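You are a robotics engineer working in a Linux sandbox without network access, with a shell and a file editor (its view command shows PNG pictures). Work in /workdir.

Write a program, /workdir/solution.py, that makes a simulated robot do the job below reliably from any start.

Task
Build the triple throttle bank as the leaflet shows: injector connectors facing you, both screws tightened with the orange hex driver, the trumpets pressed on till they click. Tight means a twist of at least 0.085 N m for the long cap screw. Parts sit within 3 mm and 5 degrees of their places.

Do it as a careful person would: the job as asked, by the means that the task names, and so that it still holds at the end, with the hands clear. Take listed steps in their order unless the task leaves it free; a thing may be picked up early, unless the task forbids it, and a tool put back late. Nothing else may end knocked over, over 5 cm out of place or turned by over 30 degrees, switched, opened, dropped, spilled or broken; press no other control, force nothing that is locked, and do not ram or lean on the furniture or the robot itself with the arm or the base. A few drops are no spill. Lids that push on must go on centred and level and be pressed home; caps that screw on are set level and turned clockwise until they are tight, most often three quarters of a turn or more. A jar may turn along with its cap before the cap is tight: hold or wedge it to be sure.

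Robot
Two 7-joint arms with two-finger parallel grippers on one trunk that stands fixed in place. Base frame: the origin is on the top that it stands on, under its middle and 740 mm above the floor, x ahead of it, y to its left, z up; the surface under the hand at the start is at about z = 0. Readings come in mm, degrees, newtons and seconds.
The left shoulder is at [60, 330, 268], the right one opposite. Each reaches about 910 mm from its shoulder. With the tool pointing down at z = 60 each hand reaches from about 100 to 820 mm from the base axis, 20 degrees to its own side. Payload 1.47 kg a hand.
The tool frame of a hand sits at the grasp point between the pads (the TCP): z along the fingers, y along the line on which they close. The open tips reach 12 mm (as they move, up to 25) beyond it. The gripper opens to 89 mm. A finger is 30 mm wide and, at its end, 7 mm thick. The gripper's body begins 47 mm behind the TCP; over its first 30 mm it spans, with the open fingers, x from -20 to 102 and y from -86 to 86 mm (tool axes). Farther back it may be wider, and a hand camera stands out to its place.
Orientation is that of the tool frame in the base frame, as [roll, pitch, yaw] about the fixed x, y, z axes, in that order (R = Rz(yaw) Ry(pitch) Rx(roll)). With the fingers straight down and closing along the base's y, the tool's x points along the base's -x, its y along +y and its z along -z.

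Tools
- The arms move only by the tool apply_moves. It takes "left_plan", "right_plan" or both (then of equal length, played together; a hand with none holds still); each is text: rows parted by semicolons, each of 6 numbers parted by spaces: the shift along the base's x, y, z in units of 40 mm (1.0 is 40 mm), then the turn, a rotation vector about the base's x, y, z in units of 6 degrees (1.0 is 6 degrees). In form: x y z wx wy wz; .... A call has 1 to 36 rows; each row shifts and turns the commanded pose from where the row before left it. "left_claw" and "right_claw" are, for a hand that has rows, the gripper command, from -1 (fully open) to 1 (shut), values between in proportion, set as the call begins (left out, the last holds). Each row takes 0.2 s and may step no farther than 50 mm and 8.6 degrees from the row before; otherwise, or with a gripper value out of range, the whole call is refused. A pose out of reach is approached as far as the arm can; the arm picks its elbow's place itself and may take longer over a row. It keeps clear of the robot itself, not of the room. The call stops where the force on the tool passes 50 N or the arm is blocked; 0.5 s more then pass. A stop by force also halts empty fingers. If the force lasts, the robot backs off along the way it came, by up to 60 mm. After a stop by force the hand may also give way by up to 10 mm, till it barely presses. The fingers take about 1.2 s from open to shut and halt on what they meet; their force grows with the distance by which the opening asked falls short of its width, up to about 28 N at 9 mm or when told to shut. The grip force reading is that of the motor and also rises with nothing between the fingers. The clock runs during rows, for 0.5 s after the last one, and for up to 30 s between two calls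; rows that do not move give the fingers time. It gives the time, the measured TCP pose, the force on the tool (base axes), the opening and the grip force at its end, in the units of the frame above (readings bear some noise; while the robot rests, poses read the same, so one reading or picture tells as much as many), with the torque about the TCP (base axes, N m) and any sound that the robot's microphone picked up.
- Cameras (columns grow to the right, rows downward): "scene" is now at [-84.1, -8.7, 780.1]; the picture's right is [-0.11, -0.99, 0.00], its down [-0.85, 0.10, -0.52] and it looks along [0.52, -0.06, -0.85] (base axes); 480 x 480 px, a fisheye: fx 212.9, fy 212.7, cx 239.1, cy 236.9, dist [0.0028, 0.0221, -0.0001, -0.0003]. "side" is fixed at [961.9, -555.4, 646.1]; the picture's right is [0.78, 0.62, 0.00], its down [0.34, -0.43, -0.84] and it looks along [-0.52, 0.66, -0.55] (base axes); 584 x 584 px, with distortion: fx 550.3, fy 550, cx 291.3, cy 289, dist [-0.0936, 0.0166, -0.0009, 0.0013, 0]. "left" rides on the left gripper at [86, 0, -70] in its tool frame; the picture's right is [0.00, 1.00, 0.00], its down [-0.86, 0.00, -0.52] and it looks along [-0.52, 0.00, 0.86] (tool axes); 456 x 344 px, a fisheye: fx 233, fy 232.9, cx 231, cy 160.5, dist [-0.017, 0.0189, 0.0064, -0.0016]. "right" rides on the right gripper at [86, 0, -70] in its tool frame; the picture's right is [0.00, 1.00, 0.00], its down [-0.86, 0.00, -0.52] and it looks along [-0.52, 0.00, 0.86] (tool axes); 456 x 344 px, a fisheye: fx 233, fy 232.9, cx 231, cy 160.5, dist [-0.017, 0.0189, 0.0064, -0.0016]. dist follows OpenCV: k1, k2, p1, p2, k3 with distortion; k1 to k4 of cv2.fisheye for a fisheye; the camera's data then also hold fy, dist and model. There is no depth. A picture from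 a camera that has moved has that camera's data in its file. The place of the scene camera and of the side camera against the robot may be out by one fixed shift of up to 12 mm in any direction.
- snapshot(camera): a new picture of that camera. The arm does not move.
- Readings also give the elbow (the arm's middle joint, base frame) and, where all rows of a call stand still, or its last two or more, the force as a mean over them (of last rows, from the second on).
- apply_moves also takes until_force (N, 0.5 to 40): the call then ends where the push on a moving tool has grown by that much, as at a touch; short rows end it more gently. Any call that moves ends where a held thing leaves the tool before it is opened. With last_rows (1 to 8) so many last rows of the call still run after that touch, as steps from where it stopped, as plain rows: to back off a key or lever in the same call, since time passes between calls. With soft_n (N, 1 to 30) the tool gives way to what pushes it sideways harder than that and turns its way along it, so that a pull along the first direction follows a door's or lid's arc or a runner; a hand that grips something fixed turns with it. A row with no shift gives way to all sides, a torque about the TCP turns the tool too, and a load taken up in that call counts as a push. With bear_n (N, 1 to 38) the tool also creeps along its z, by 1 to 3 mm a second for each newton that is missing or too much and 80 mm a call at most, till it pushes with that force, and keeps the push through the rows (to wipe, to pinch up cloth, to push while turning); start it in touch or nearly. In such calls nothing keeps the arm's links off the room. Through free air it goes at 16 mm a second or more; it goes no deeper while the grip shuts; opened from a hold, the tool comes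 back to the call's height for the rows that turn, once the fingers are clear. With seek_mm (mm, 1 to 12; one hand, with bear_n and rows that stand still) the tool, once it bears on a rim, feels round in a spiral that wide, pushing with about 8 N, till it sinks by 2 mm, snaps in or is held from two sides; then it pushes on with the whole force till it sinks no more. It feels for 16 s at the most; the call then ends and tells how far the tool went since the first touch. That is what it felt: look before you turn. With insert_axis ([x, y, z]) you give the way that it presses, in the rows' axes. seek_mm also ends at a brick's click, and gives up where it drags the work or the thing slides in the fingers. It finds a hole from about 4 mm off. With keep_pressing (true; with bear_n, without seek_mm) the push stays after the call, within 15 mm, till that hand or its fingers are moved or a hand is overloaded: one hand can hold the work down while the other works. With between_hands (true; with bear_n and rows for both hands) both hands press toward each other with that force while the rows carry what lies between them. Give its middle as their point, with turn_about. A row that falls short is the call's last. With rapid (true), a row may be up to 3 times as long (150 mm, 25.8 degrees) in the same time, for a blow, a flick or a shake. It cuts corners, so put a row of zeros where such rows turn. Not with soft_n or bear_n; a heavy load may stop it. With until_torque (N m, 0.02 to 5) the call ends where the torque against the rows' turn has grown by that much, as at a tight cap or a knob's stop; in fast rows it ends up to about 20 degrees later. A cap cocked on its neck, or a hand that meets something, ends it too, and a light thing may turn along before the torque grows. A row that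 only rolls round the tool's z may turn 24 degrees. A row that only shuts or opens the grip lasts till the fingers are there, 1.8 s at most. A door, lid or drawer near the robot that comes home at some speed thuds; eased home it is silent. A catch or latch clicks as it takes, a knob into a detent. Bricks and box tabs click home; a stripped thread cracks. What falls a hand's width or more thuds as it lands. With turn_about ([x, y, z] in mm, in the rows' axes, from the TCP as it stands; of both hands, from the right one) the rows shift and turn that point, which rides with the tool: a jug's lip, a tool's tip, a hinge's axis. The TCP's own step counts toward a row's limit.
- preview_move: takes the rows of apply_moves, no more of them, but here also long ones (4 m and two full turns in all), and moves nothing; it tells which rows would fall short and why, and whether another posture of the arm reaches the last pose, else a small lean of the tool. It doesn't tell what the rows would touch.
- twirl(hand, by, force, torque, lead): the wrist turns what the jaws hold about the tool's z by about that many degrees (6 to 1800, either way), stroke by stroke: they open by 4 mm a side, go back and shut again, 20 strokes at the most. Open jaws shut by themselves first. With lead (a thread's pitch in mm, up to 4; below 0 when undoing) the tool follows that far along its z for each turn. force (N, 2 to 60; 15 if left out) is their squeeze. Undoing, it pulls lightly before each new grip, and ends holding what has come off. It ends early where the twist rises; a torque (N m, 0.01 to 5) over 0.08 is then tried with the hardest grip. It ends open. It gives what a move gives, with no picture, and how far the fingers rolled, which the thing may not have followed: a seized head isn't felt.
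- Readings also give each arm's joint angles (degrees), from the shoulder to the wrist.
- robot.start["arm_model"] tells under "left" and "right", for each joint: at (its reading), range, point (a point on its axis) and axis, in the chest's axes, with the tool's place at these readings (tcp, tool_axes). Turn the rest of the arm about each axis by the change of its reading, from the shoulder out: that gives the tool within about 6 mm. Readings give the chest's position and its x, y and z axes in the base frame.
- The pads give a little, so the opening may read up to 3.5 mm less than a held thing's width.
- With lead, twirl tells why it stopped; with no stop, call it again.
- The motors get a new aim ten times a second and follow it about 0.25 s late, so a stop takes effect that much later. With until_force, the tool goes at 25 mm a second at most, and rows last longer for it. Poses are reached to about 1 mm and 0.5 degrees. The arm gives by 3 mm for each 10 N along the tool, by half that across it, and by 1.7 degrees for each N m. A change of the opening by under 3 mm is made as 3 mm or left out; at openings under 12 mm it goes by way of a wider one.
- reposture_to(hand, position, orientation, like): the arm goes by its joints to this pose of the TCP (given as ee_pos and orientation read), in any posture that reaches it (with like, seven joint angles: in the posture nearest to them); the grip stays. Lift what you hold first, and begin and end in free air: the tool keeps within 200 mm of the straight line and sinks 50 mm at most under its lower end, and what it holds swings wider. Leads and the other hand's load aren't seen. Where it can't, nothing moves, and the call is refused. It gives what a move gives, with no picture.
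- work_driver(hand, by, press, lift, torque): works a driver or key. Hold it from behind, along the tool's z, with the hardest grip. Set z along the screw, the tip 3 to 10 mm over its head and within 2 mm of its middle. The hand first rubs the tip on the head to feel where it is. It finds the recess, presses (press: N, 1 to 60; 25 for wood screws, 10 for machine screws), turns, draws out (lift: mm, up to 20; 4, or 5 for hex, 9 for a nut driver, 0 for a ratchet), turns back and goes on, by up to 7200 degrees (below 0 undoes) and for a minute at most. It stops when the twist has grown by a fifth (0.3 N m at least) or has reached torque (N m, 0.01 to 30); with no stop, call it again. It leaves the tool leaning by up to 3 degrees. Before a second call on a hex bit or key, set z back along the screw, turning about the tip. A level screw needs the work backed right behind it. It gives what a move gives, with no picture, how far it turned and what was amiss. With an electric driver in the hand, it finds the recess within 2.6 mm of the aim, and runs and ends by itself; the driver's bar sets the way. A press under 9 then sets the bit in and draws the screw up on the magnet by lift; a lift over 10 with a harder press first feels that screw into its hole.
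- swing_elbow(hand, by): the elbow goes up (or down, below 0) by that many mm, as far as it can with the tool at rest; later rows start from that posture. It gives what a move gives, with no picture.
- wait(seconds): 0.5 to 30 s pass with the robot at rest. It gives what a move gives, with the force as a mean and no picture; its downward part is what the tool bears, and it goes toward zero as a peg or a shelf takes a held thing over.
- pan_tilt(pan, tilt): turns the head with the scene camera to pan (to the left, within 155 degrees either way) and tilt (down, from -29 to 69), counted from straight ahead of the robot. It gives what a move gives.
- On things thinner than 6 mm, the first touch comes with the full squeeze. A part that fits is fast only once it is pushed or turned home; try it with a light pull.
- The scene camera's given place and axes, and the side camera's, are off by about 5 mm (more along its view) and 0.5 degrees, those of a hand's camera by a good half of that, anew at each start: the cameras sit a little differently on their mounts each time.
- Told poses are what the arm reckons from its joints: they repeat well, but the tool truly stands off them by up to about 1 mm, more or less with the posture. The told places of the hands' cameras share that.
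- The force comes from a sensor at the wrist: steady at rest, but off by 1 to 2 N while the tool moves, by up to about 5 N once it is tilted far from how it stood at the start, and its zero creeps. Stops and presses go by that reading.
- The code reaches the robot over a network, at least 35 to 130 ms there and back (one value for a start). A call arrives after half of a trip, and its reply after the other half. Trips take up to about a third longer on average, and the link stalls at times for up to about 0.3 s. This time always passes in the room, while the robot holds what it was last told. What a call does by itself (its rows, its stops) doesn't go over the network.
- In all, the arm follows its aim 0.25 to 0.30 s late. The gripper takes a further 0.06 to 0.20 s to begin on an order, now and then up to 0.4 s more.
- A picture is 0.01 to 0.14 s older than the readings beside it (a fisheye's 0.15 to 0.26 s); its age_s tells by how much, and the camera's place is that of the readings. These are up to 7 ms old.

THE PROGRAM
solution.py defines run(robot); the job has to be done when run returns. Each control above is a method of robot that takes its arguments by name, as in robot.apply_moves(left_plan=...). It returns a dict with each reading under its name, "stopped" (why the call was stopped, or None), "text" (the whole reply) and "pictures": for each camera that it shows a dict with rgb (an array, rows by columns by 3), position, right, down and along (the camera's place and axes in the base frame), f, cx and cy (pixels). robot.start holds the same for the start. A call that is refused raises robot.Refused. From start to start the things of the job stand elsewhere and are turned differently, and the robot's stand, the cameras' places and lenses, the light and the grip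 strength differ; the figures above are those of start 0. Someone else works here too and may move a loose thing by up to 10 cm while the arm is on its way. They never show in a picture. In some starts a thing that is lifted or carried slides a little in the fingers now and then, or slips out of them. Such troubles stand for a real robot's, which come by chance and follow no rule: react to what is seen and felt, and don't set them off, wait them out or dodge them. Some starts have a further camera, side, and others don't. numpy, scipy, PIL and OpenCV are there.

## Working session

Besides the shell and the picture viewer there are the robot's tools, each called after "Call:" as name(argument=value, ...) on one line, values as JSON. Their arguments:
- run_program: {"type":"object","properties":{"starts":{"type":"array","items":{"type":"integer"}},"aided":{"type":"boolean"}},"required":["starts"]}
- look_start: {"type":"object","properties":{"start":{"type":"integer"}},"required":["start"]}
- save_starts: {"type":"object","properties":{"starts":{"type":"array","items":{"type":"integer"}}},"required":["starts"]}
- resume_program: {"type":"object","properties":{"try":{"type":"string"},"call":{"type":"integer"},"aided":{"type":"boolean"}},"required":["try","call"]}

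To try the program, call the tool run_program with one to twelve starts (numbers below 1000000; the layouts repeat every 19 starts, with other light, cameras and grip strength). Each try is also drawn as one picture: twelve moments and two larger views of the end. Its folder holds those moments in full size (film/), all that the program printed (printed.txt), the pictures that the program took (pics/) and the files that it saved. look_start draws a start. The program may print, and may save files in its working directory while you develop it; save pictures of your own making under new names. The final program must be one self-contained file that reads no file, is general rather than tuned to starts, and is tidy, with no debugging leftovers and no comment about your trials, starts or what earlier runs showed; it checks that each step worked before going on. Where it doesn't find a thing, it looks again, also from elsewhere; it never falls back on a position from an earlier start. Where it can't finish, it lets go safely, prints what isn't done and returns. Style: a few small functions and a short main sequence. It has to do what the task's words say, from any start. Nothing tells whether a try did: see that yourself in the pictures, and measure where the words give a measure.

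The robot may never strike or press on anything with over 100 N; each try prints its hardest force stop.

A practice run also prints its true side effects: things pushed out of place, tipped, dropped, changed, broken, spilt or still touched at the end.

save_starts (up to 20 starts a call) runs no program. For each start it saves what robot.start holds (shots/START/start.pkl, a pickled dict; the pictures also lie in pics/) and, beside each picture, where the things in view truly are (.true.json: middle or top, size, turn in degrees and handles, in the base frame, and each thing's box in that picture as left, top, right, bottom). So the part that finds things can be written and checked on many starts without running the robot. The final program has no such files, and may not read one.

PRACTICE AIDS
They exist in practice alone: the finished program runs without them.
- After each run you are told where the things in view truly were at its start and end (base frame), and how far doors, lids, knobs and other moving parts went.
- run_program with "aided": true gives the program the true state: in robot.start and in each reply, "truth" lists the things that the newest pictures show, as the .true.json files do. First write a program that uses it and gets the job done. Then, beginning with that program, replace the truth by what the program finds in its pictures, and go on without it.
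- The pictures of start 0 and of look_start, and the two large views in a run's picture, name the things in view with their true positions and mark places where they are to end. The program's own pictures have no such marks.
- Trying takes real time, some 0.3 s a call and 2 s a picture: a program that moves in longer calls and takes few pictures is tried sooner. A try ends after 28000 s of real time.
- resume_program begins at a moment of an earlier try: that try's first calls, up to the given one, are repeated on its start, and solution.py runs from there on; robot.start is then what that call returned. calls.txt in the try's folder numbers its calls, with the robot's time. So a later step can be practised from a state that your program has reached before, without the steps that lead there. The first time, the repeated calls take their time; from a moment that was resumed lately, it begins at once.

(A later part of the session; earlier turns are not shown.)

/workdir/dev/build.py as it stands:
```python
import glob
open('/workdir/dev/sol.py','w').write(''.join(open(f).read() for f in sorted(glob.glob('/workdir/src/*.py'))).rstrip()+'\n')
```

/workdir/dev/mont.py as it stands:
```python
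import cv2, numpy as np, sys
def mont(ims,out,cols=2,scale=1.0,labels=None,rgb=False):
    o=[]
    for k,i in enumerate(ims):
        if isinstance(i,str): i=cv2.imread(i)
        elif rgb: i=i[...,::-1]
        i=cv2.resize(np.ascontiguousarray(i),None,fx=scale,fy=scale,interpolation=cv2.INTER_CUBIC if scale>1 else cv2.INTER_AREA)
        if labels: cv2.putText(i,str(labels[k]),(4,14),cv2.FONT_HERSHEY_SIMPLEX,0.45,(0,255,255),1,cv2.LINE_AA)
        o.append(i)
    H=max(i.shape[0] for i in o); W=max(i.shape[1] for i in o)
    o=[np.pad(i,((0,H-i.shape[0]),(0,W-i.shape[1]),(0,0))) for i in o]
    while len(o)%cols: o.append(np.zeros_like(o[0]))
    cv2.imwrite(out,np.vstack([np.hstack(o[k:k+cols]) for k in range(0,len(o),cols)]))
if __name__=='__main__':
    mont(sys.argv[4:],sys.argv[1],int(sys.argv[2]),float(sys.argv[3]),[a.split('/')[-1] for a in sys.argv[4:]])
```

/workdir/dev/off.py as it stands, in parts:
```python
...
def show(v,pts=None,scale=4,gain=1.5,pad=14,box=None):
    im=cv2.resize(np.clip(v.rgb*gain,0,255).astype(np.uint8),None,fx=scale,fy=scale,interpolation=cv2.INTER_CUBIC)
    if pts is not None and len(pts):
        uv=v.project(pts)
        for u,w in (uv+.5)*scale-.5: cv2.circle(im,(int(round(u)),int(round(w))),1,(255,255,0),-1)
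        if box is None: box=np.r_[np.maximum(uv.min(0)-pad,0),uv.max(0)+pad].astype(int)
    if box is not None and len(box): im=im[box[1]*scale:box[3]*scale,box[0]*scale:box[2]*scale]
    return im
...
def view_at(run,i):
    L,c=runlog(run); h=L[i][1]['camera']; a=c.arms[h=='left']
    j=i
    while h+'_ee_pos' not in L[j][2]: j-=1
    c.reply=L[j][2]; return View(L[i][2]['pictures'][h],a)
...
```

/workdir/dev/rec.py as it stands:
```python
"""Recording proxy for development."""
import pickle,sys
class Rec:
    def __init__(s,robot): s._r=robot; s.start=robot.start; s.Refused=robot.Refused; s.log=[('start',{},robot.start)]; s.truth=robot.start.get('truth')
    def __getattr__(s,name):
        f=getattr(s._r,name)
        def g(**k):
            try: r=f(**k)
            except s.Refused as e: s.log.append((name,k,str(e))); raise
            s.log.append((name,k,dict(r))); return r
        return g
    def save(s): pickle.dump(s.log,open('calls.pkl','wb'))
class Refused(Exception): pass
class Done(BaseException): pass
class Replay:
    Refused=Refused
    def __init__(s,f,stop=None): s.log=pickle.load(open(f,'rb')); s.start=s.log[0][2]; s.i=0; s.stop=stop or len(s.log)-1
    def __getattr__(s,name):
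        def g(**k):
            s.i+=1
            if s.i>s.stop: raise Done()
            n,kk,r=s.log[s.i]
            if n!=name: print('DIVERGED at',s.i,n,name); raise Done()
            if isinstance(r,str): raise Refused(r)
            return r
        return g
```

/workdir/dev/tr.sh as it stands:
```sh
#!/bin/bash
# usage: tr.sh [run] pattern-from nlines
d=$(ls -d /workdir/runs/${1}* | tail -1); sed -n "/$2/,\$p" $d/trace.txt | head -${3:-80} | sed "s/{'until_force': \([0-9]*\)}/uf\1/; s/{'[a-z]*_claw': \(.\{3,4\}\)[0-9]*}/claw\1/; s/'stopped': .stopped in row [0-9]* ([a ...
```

```bash
cd /workdir && dev/tr.sh 023 "feel_in" 130 250 | sed 's/TRUE \(injector\|seal\|rail\|spacer\|screw\) [^T]*//g' | grep -v 'uf8 $' | grep -v "^[<>] \(sight\|close_in\|take\|fetch\)"
```

```text
> feel_in left [569.2 325.8 128.6 h30.4] 60 2
#10 876s l [570.2 325.8 128.5 h30.3 t0.3] F [-1.5  0.4  4.2] w 26.8 uf6 
> let_go left 90
#11 878s l [570.1 325.8 128.4 h30.3 t0.3] F [-0.5  0.2  0.2] w 36.0 claw0.19 
#12 881s l [569.3 325.6 216.5 h30.3] F [-0.5 -0.2  0.1] w 36.0  
< let_go driver[570.4 325.9 3.9 h30.2] s1.00
#14 look TRUE driver [570.0, 324.0, 80.0] y90.0 t0
#15 884s repos l [562.8 435.7 197.8 h0.2] F [-0.1 -0.1  0.2] w 36.0  
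#17 look TRUE trumpet [563.0, 434.0, 23.0] y-134.0 t0
= fit_part () trumpet[562.5 434.7 0.0 h0.0] s0.70 -> trumpet[562.4 434.9 -0.0 h-0.0] s0.96
#18 887s l [562.9 435.6 197.7 h0.2] F [-0.1 -0.1  0.2] w 69.9 claw-0.5 
#19 888s repos l [562.8 435.6 105.9 h0.1] F [-0.4  0.3 -0.1] w 69.9  
#21 look TRUE trumpet [563.0, 434.0, 23.0] y-134.0 t0
= fit_part () trumpet[562.4 434.9 -0.0 h-0.0] s0.96 -> trumpet[562.6 435.0 -0.0 h-0.0] s0.98
#26 look TRUE trumpet [563.0, 434.0, 23.0] y-134.0 t0
= fit_part () trumpet[562.6 435.0 -0.0 h-0.0] s0.98 -> trumpet[562.6 434.8 -0.0 h-0.0] s0.98
#28 898s l [562.5 435.2 50.1 h0.1] F [-0.3 -0.1  0.2] w 52.0 claw1.0 
#30 look TRUE trumpet [563.0, 434.0, 23.0] y-134.0 t0
= fit_part () trumpet[562.6 434.8 -0.0 h-0.0] s0.98 -> trumpet[562.4 435.1 0.0 h0.0] s0.91
#31 901s l [562.3 435.2 59.7 h0.1] F [-0.3  0.1 -0.3] w 52.0  
#32 902s l [562.6 434.8 129.9 h0.1] F [-0.1 -0.3 -0.7] w 52.0  
> offer left [-50.0 -80.0 71.5 h0.0] 12
#33 905s repos l [562.6 435.3 199.5 h0.1] F [-0.2  0.  -0.4] w 52.0  
#34 906s repos l [419.8 329.9 199.5 h0.1] F [-0.1  0.  -0.4] w 52.0  
#35 909s repos l [400.7 -102.3 198.9 h0.3] F [-0.5 -0.1 -0.5] w 52.0  
#36 910s repos l [401.0 -102.4 173.3 h0.3] F [-0.5  0.  -0.4] w 52.0  
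#41 look TRUE trumpet [401.0, -105.0, 117.0] y-134.0 t0
= fit_part () trumpet[400.5 -104.0 93.2 h0.2] s0.91 -> trumpet[401.4 -104.1 94.1 h0.2] s0.93
= fit_body () [450.0 -23.7 -0.0 h0.1] -> ([450.0 -23.6 -0.0 h0.1] 0.89)
< offer [400.3 -103.6 121.6 h0.2]
> feel_in left [400.3 -103.6 121.6 h0.2] 12 20
#47 923s l [400.4 -103.8 126.1 h0.3] F [-0.4  0.1  0.6] w 52.0 uf6 {TOUCH}
#49 look TRUE trumpet [400.0, -105.0, 99.0] y-134.0 t0
> let_go left 25
#50 926s l [400.4 -103.9 126.1 h0.3] F [-0.3  0.2  0.1] w 62.8 claw-0.4 
#51 927s l [400.3 -103.7 150.9 h0.3] F [-0.4  0.3 -0.2] w 62.8  
< let_go trumpet[400.4 -103.8 76.0 h0.2] s0.91
#53 look TRUE trumpet [400.0, -105.0, 99.0] y-134.0 t0
#54 930s l [400.2 -103.8 150.6 h0.3] F [-0.4  0.3 -0.2] w 39.6 claw0.10 
#55 933s l [400.8 -104.3 145.3 h0.3] F [-0.6  0.3  1.3] w 40.0 uf10 {TOUCH}
#57 look TRUE trumpet [400.0, -105.0, 99.0] y-134.0 t0
#58 937s l [401.3 -103.5 146.0 h0.3] F [-1.6  2.   4. ] w 30.0 uf15 {TOUCH}
#60 look TRUE trumpet [400.0, -105.0, 99.0] y-135.0 t0
#61 942s l [400.7 -104.5 144.7 h0.1] F [-0.4 -0.3 -0.3] w 40.0 uf20 {TOUCH, 'heard': 'snap'}
#63 look TRUE trumpet [400.0, -105.0, 98.0] y-135.0 t0
#64 946s l [401.1 -104.0 144.1 h0.1] F [0.  0.1 0.3] w 40.0 uf25 {TOUCH}
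#66 look TRUE trumpet [400.0, -105.0, 98.0] y-135.0 t0
#67 952s l [400.6 -107.0 144.1 h0.0 t0.4] F [-1.6  1.4  3.5] w 38.4 uf30 {TOUCH}
#69 look TRUE trumpet [400.0, -105.0, 98.0] y-135.0 t0
#70 959s l [401.6 -110.5 143.3 h0.2 t2.0] F [-1.7  0.   5.5] w 38.0 uf35 {TOUCH}
#72 look TRUE trumpet [400.0, -105.0, 98.0] y-137.0 t0
#73 962s l [402.0 -108.2 180.4 h0.3 t2.0] F [-0.1 -0.1 -0.1] w 40.0  
#74 965s repos l [423.7 332.2 197.5 h0.0] F [-0.3  0.   0.4] w 40.0  
#76 look TRUE trumpet [424.0, 331.0, 23.0] y-167.0 t0
= fit_part () trumpet[423.6 332.4 0.0 h0.0] s0.70 -> trumpet[423.9 332.5 -0.0 h-0.0] s0.95
#77 968s l [423.7 333.3 197.3 h0.0] F [-0.2  0.2  0.4] w 69.9 claw-0.5 
#78 970s repos l [424.2 333.2 106.6 h0.1] F [-0.3  0.   0.3] w 69.9  
#80 look TRUE trumpet [424.0, 331.0, 23.0] y-167.0 t0
= fit_part () trumpet[423.9 332.5 -0.0 h-0.0] s0.95 -> trumpet[423.4 332.5 -0.0 h-0.0] s0.98
#83 look TRUE trumpet [424.0, 331.0, 23.0] y-167.0 t0
= fit_part () trumpet[423.4 332.5 -0.0 h-0.0] s0.98 -> trumpet[423.5 332.5 -0.0 h0.0] s0.97
#89 982s l [423.4 332.4 50.0 h0.0] F [-0.3  0.2  0.5] w 52.0 claw1.0 
#91 look TRUE trumpet [425.0, 331.0, 23.0] y-167.0 t0
= fit_part () trumpet[423.5 332.5 -0.0 h0.0] s0.97 -> trumpet[423.6 332.3 0.0 h0.0] s0.91
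#92 984s l [423.7 332.4 59.9 h0.0] F [ 0.   0.1 -0.2] w 52.0  
#93 986s l [423.1 332.6 130.5 h0.0] F [-0.3  0.1  0. ] w 52.0  
> offer left [-50.0 0.0 71.5 h0.0] 12
#94 987s repos l [423.6 333.5 200.2 h0.0] F [-0.3  0.1 -0.2] w 52.0  
#95 990s repos l [400.8 -22.2 200.0 h0.0] F [-0.3  0.  -0.5] w 52.0  
#96 991s repos l [399.3 -23.1 173.0 h0.0] F [-0.4  0.1 -0.3] w 52.0  
#103 look TRUE trumpet [401.0, -24.0, 117.0] y-167.0 t0
= fit_part () trumpet[400.5 -23.2 93.3 h0.0] s0.91 -> trumpet[401.5 -23.2 93.9 h-0.0 t0.4] s0.98
= fit_body () [450.0 -23.7 -0.0 h0.1] -> ([450.2 -23.6 -0.0 h0.1] 0.79)
< offer [400.0 -23.6 121.5 h0.1]
> feel_in left [400.0 -23.6 121.5 h0.1] 12 20
#108 1004s l [400.2 -23.9 126.2 h0.0] F [-0.7  0.   1. ] w 52.0 uf6 {TOUCH}
#110 look TRUE trumpet [400.0, -25.0, 99.0] y-167.0 t0
> let_go left 25
#111 1007s l [400.1 -23.8 126.1 h0.0] F [-0.4  0.1  0.4] w 62.8 claw-0.4 
#112 1008s l [399.6 -23.5 151.4 h0.0] F [-0.6  0.1  0.1] w 62.8  
< let_go trumpet[400.4 -23.9 76.2 h0.0] s0.91
#114 look TRUE trumpet [400.0, -25.0, 99.0] y-167.0 t0
```

```bash
cd /workdir && dev/tr.sh 023 "#115 " 130 250 | grep -v look; cat > dev/t14.py <<'E'
from off import *
ims=[show(view_at('023',i),None,2,1.5,box=[130,60,330,290]) for i in (49,53,57,60,63,72)]
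mont(ims,'/workdir/my/a.png',3,1,rgb=True)
E
python3 dev/t14.py
```

```text
#115 1011s l [399.4 -23.3 151.0 h0.0] F [-0.5  0.   0.1] w 40.0 claw0.10 
#116 1014s l [400.1 -24.1 145.2 h0.0] F [-1.   0.8  1.7] w 40.0 uf10 {TOUCH}
#119 1018s l [400.1 -23.3 144.3 h0.1] F [-0.2  0.2  0.2] w 40.4 uf15 {TOUCH, 'heard': 'snap'}
#122 1022s l [399.7 -24.1 144.1 h-0.1] F [-0.3 -0.2  0.7] w 40.0 uf20 {TOUCH}
#125 1027s l [400.1 -24.9 144.1 h0.1 t0.3] F [-1.5  1.5  2.7] w 39.6 uf25 {TOUCH}
#128 1033s l [399.9 -25.5 144.3 h0.0] F [-1.6  0.4  4.7] w 37.2 uf30 {TOUCH}
#131 1039s l [399.7 -24.7 143.6 h0.0 t0.4] F [-0.1 -1.1  1.8] w 42.4 uf35 {TOUCH}
#134 1042s l [399.7 -23.6 183.3 h0.0] F [-0.4  0.1 -0.1] w 40.0  
```

View /workdir/my/a.png

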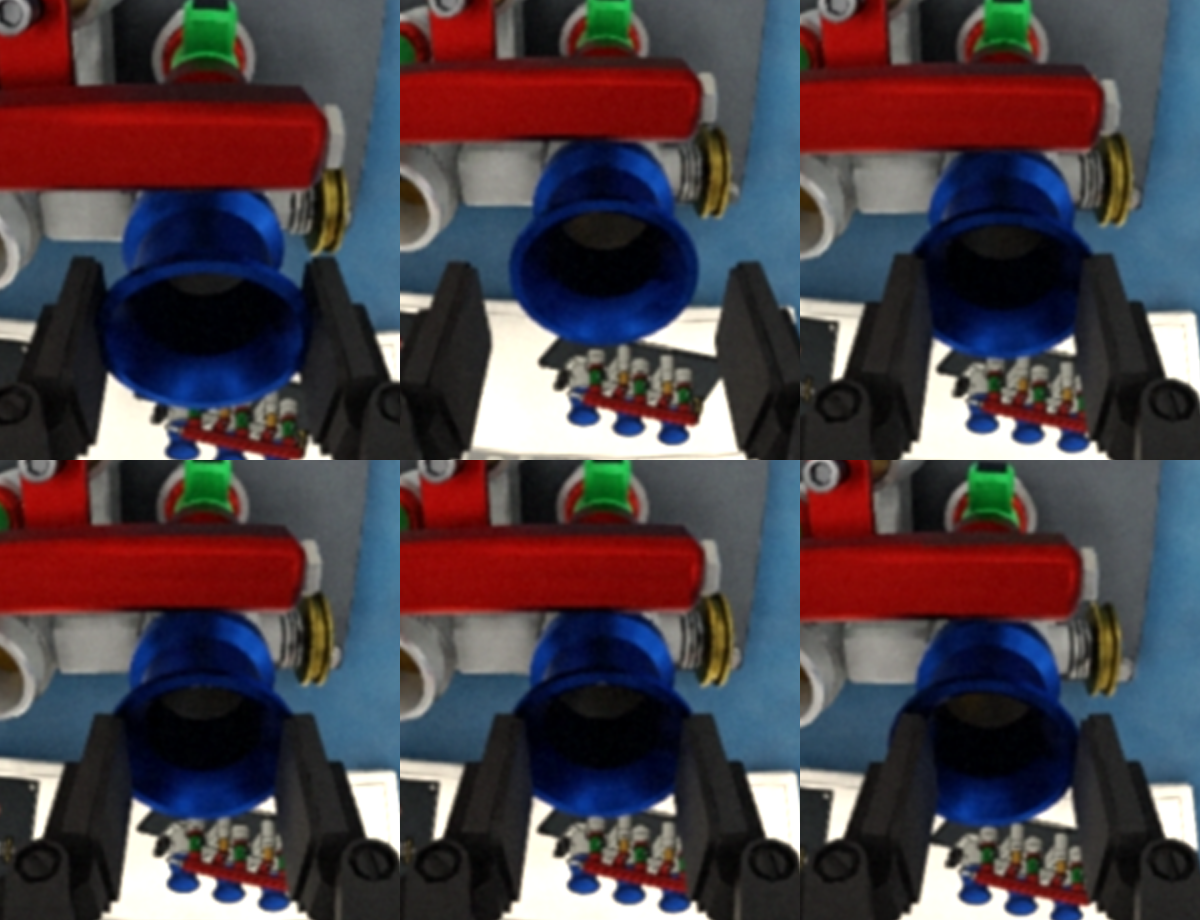

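```bash
cd /workdir; grep -h -o "^ *#[0-9]* .\{60\}\|'heard': [^}]*" runs/016*/trace.txt | grep -B1 heard; grep -n "TRUE seal \[4" runs/01[67]*/trace.txt | grep -o "#[0-9]* \|TRUE seal \[4[^T]*" | tr '\n' ' '; dev/tr.sh 016 "#15[4-9] " 14 130; python3 - <<'E'
import pickle,glob
for f in sorted(glob.glob('/workdir/runs/00[5-8]*/printed.txt')):
    for l in open(f):
        if 'heard' in l: print(f[-25:],l[:200].strip(),l[l.index('heard'):][:30])
E
```

```text
#84  TRUE seal [451.0, -105.0, 65.0] y26.0 t0 #121  TRUE seal [450.0, -25.0, 65.0] y-80.0 t0 #154  TRUE seal [451.0, 55.0, 65.0] y1.0 t0 #187  TRUE seal [450.0, -105.0, 52.0] y26.0 t3  #221  TRUE seal [450.0, -25.0, 51.0] y-80.0 t2 #254  TRUE seal [450.0, 55.0, 51.0] y0.0 t1  #29  TRUE seal [450.0, -25.0, 51.0] y-80.0 t0  #33  TRUE seal [450.0, -25.0, 51.0] y-80.0 t0  #36  TRUE seal [450.0, -25.0, 51.0] y-80.0 t0  #40  TRUE seal [450.0, -25.0, 51.0] y-80.0 t0  #44  TRUE seal [450.0, -25.0, 51.0] y-80.0 t0  #154 look TRUE seal [451.0, 55.0, 65.0] y1.0 t0
= fit_part () seal[450.4 53.2 58.4 h0.1] s0.96 -> seal[448.7 53.9 55.8 h0.1 t0.9] s0.93
= fit_body () [450.0 -26.2 0.0 h-0.0] -> ([450.2 -26.4 0.0 h0.0] 0.69)
< offer [450.7 54.6 76.1 h-15.0]
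> feel_in right [450.7 54.6 76.1 h-15.0] 4 9 4
#155 197s r [450.3 54.6 83.0 h-14.9] F [ 0.4 -0.1  0.2] w 21.6 uf8 
#156 199s r [451.0 55.0 77.7 h-14.9] F [ 2.   0.7 -1.9] w 21.6 uf4 {TOUCH}
> let_go right 14
#157 200s r [451.0 54.9 78.6 h-14.9] F [ 0.4  0.  -0.3] w 31.2 claw0.30 
#158 202s r [450.8 55.1 92.7 h-15.0] F [ 0.6  0.  -0.2] w 31.2  
< let_go seal[450.5 54.0 46.6 h0.1] s0.96
> press right 14 57 28
#159 203s r [450.8 55.1 92.6 h-14.9] F [ 0.6  0.1 -0.1] w 14.4 claw0.68 
#160 207s r [451.2 58.5 79.2 h-15.1] F [-7.3 -3.9 24.3] w 16.4 uf28 
```

```bash
cd /workdir && grep -h -i -A28 "seal" runs/006_start4/printed.txt | head -75 | cut -c1-150
```

```text
   TRUE hover seat seal [450.0, -104.0, 65.0] 42.0 0 [59.0, 71.0]
ins cmd 79.3 t 36.5 [ 450.7 -104.7   80.6] [179.8, 0.2, -0.1] F [0.2, -0.1, 0.3] T [0.0, 0.04, -0.01] w 23.7 0.5 {}
ins cmd 77.3 t 37.8 [ 450.7 -104.8   79. ] [179.8, 0.1, -0.1] F [1.2, 0.1, 1.0] T [0.01, 0.07, -0.01] w 23.7 1.9 {}
ins cmd 75.3 t 39.0 [ 450.6 -104.7   76.6] [179.8, 0.2, -0.1] F [0.0, -0.1, 1.3] T [0.04, 0.03, -0.01] w 23.7 0.8 {}
ins cmd 73.3 t 40.3 [ 451.1 -104.6   74.9] [179.8, 0.1, -0.1] F [0.4, -0.2, 1.7] T [0.03, 0.05, 0.0] w 23.7 1.4 {}
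off [ 451.  -104.7   73.9] [ 449.89 -106.15   71.34]
ins cmd 71.3 t 41.6 [ 451.  -104.7   73.9] [179.8, 0.1, -0.1] F [-0.1, -0.6, 2.6] T [0.04, 0.05, -0.01] w 23.1 0.8 {}
off [ 451.  -104.7   73.9] [ 449.89 -106.15   69.34]
ins cmd 69.3 t 42.9 [ 451.  -104.7   73.9] [179.8, 0.1, -0.1] F [-2.4, -1.6, 7.3] T [-0.03, 0.09, 0.0] w 23.1 0.0 {}
off [ 451.  -104.6   73.8] [ 449.89 -106.15   67.34]
ins cmd 67.3 t 44.2 [ 451.  -104.6   73.8] [179.7, 0.2, -0.1] F [-4.3, -2.8, 11.7] T [-0.06, 0.15, -0.01] w 23.7 1.5 {}
off [ 451.  -104.4   73.8] [ 449.89 -106.15   65.34]
ins cmd 65.3 t 45.4 [ 451.  -104.4   73.8] [179.6, 0.2, -0.1] F [-6.1, -3.7, 16.1] T [-0.18, 0.2, 0.02] w 24.1 2.5 {}
off [ 451.  -104.3   73.7] [ 449.89 -106.15   63.34]
ins cmd 63.3 t 46.7 [ 451.  -104.3   73.7] [179.6, 0.2, -0.1] F [-7.8, -4.5, 20.4] T [-0.29, 0.29, 0.01] w 24.1 2.7 {}
   TRUE in seat seal [450.0, -104.0, 54.0] 43.0 1 [47.0, 60.0]
   TRUE released seat seal [450.0, -104.0, 54.0] 43.0 1 [47.0, 60.0]
press cmd 84.2 t 54.8 [ 451.2 -104.8   84.8] [180.0, 0.1, -0.2] F [0.5, -0.4, -0.1] T [0.07, 0.08, 0.01] w 0.0 20.5 {}
press cmd 82.2 t 56.1 [ 450.7 -104.5   83.8] [180.0, 0.0, -0.2] F [1.9, -0.6, 1.7] T [0.0, 0.06, 0.01] w 0.0 20.6 {}
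off [ 450.5 -104.4   83.3] [ 449.89 -106.15   80.24]
press cmd 80.2 t 57.4 [ 450.5 -104.4   83.3] [180.0, 0.1, -0.2] F [-0.1, -1.0, 4.4] T [-0.02, 0.08, 0.0] w 0.0 22.0 {}
off [ 451.  -104.6   82.1] [ 449.89 -106.15   78.24]
press cmd 78.2 t 58.6 [ 451.  -104.6   82.1] [180.0, 0.1, -0.1] F [-1.0, -2.2, 7.4] T [-0.02, 0.11, 0.03] w 0.0 22.2 {}
off [ 451.1 -104.8   80.6] [ 449.89 -106.15   76.24]
press cmd 76.2 t 59.9 [ 451.1 -104.8   80.6] [180.0, 0.1, -0.1] F [-1.8, -2.9, 9.5] T [-0.03, 0.12, 0.02] w 0.0 22.0 {}
off [ 451.  -105.    80.2] [ 449.89 -106.15   74.24]
press cmd 74.2 t 61.2 [ 451.  -105.    80.2] [180.0, 0.1, -0.1] F [-2.8, -3.1, 12.2] T [-0.11, 0.15, 0.0] w 0.0 21.8 {}
off [ 451.2 -104.8   79.9] [ 449.89 -106.15   72.24]
press cmd 72.2 t 62.5 [ 451.2 -104.8   79.9] [179.9, 0.2, -0.1] F [-5.0, -3.6, 15.6] T [-0.1, 0.2, -0.01] w 0.0 21.6 {}
off [ 451.2 -104.6   78.4] [ 449.89 -106.15   70.24]
press cmd 70.2 t 63.8 [ 451.2 -104.6   78.4] [180.0, 0.1, -0.1] F [-4.1, -3.6, 14.5] T [-0.13, 0.18, 0.0] w 0.0 22.4 {}
off [ 451.3 -104.4   77.5] [ 449.89 -106.15   68.24]
press cmd 68.2 t 65.0 [ 451.3 -104.4   77.5] [180.0, 0.1, -0.2] F [-4.9, -4.7, 17.1] T [-0.19, 0.16, 0.01] w 0.0 21.6 {}
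   TRUE pressed seat seal [450.0, -105.0, 51.0] 43.0 0 [45.0, 57.0]
down t 72.9 [ 575.8 -480.1   32.5] [-179.9, 0.0, -0.2] F [0.2, -0.1, -0.2] T [0.0, 0.03, 0.0] w 40.0 0.1 {}
gripped t 74.4 [ 575.7 -479.8   32.4] [-179.9, 0.1, -0.2] F [0.3, 0.2, 0.3] T [-0.01, 0.06, 0.02] w 21.2 3.3 {}
lifted t 76.9 [ 575.4 -479.7  191. ] [-179.9, 0.1, -0.2] F [0.5, 0.1, -0.2] T [0.01, 0.08, 0.02] w 21.2 3.1 {}
   TRUE hover seat seal [450.0, -25.0, 65.0] 2.0 0 [59.0, 71.0]
ins cmd 79.3 t 84.8 [450.7 -25.   80.5] [180.0, 0.0, -0.2] F [0.4, 0.0, 0.0] T [0.01, 0.06, 0.01] w 21.2 3.5 {}
off [450.9 -24.8  80.1] [449.89 -26.15  77.34]
ins cmd 77.3 t 86.1 [450.9 -24.8  80.1] [180.0, 0.0, -0.2] F [-0.7, -0.7, 2.9] T [-0.03, 0.06, 0.02] w 21.2 3.4 {}
off [451.5 -24.9  78.6] [449.89 -26.15  75.34]
ins cmd 75.3 t 87.4 [451.5 -24.9  78.6] [180.0, 0.0, -0.2] F [-1.0, -1.1, 4.0] T [-0.04, 0.05, 0.01] w 21.2 2.4 {}
off [451.9 -24.8  76.9] [449.89 -26.15  73.34]
ins cmd 73.3 t 88.7 [451.9 -24.8  76.9] [-179.9, -0.1, -0.2] F [0.3, 0.0, 4.5] T [-0.02, 0.04, 0.0] w 21.2 3.1 {}
off [451.9 -24.6  75.5] [449.89 -26.15  71.34]
ins cmd 71.3 t 90.0 [451.9 -24.6  75.5] [-179.9, -0.1, -0.2] F [0.4, 0.2, 4.4] T [-0.02, 0.04, 0.01] w 21.2 2.8 {}
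off [452.  -24.7  73.9] [449.89 -26.15  69.34]
ins cmd 69.3 t 91.2 [452.  -24.7  73.9] [-179.9, -0.1, -0.2] F [0.1, -0.1, 6.0] T [-0.08, 0.11, 0.02] w 21.2 3.5 {}
off [452.  -24.6  73.9] [449.89 -26.15  67.34]
ins cmd 67.3 t 92.5 [452.  -24.6  73.9] [180.0, 0.0, -0.2] F [-1.7, -1.2, 9.1] T [-0.13, 0.11, 0.01] w 21.6 3.1 {}
off [452.  -24.6  73.8] [449.89 -26.15  65.34]
ins cmd 65.3 t 93.8 [452.  -24.6  73.8] [180.0, 0.0, -0.2] F [-3.3, -2.5, 13.3] T [-0.21, 0.2, 0.01] w 21.6 3.8 {}
off [452.  -24.6  73.8] [449.89 -26.15  63.34]
ins cmd 63.3 t 95.0 [452.  -24.6  73.8] [179.9, 0.0, -0.2] F [-5.4, -4.2, 17.2] T [-0.21, 0.21, 0.02] w 21.6 3.2 {}
   TRUE in seat seal [450.0, -24.0, 53.0] 2.0 2 [47.0, 59.0]
   TRUE released seat seal [450.0, -25.0, 53.0] 2.0 2 [47.0, 59.0]
down t 104.9 [ 567.4 -172.2   32. ] [179.9, 0.1, -0.2] F [0.4, 0.3, 0.2] T [-0.05, 0.06, 0.02] w 40.0 0.1 {}
gripped t 106.3 [ 566.7 -171.9   32.5] [179.9, 0.1, -0.2] F [0.2, 0.0, 0.8] T [0.01, 0.02, 0.01] w 14.0 28.0 {}
lifted t 108.9 [ 566.4 -172.   191.4] [179.9, 0.1, -0.2] F [0.4, 0.5, -0.1] T [-0.07, 0.07, 0.0] w 14.0 27.9 {}
   TRUE hover seat seal [449.0, 55.0, 65.0] -46.0 0 [59.0, 71.0]
ins cmd 79.3 t 115.8 [450.5  55.   80.7] [179.9, 0.1, -0.2] F [0.5, -0.2, 0.0] T [0.03, 0.08, 0.01] w 14.0 27.6 {}
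off [450.7  55.3  80. ] [449.89  53.85  77.34]
ins cmd 77.3 t 117.1 [450.7  55.3  80. ] [179.9, 0.1, -0.2] F [-0.1, -0.4, 2.8] T [-0.05, 0.09, 0.01] w 14.0 28.2 {}
off [450.9  55.4  79.8] [449.89  53.85  75.34]
ins cmd 75.3 t 118.4 [450.9  55.4  79.8] [-180.0, 0.1, -0.2] F [-0.7, -0.4, 5.2] T [-0.02, 0.15, 0.02] w 14.0 28.2 {}
off [452.   55.3  78.3] [449.89  53.85  73.34]
ins cmd 73.3 t 119.6 [452.   55.3  78.3] [-179.9, 0.0, -0.2] F [0.0, 0.0, 5.4] T [-0.01, 0.08, 0.01] w 14.0 27.9 {}
off [452.   55.4  78. ] [449.89  53.85  71.34]
ins cmd 71.3 t 120.9 [452.   55.4  78. ] [-179.9, 0.0, -0.2] F [-1.2, -2.0, 9.9] T [-0.06, 0.14, 0.02] w 14.0 27.7 {}
off [452.   55.8  77.5] [449.89  53.85  69.34]
ins cmd 69.3 t 122.2 [452.   55.8  77.5] [-179.9, 0.0, -0.2] F [-2.0, -2.7, 11.7] T [-0.11, 0.19, 0.0] w 14.0 27.6 {}
off [452.   55.9  77.3] [449.89  53.85  67.34]
ins cmd 67.3 t 123.5 [452.   55.9  77.3] [180.0, 0.0, -0.3] F [-4.0, -4.3, 15.5] T [-0.15, 0.16, 0.02] w 14.0 27.9 {}
off [452.   55.9  77.3] [449.89  53.85  65.34]
```

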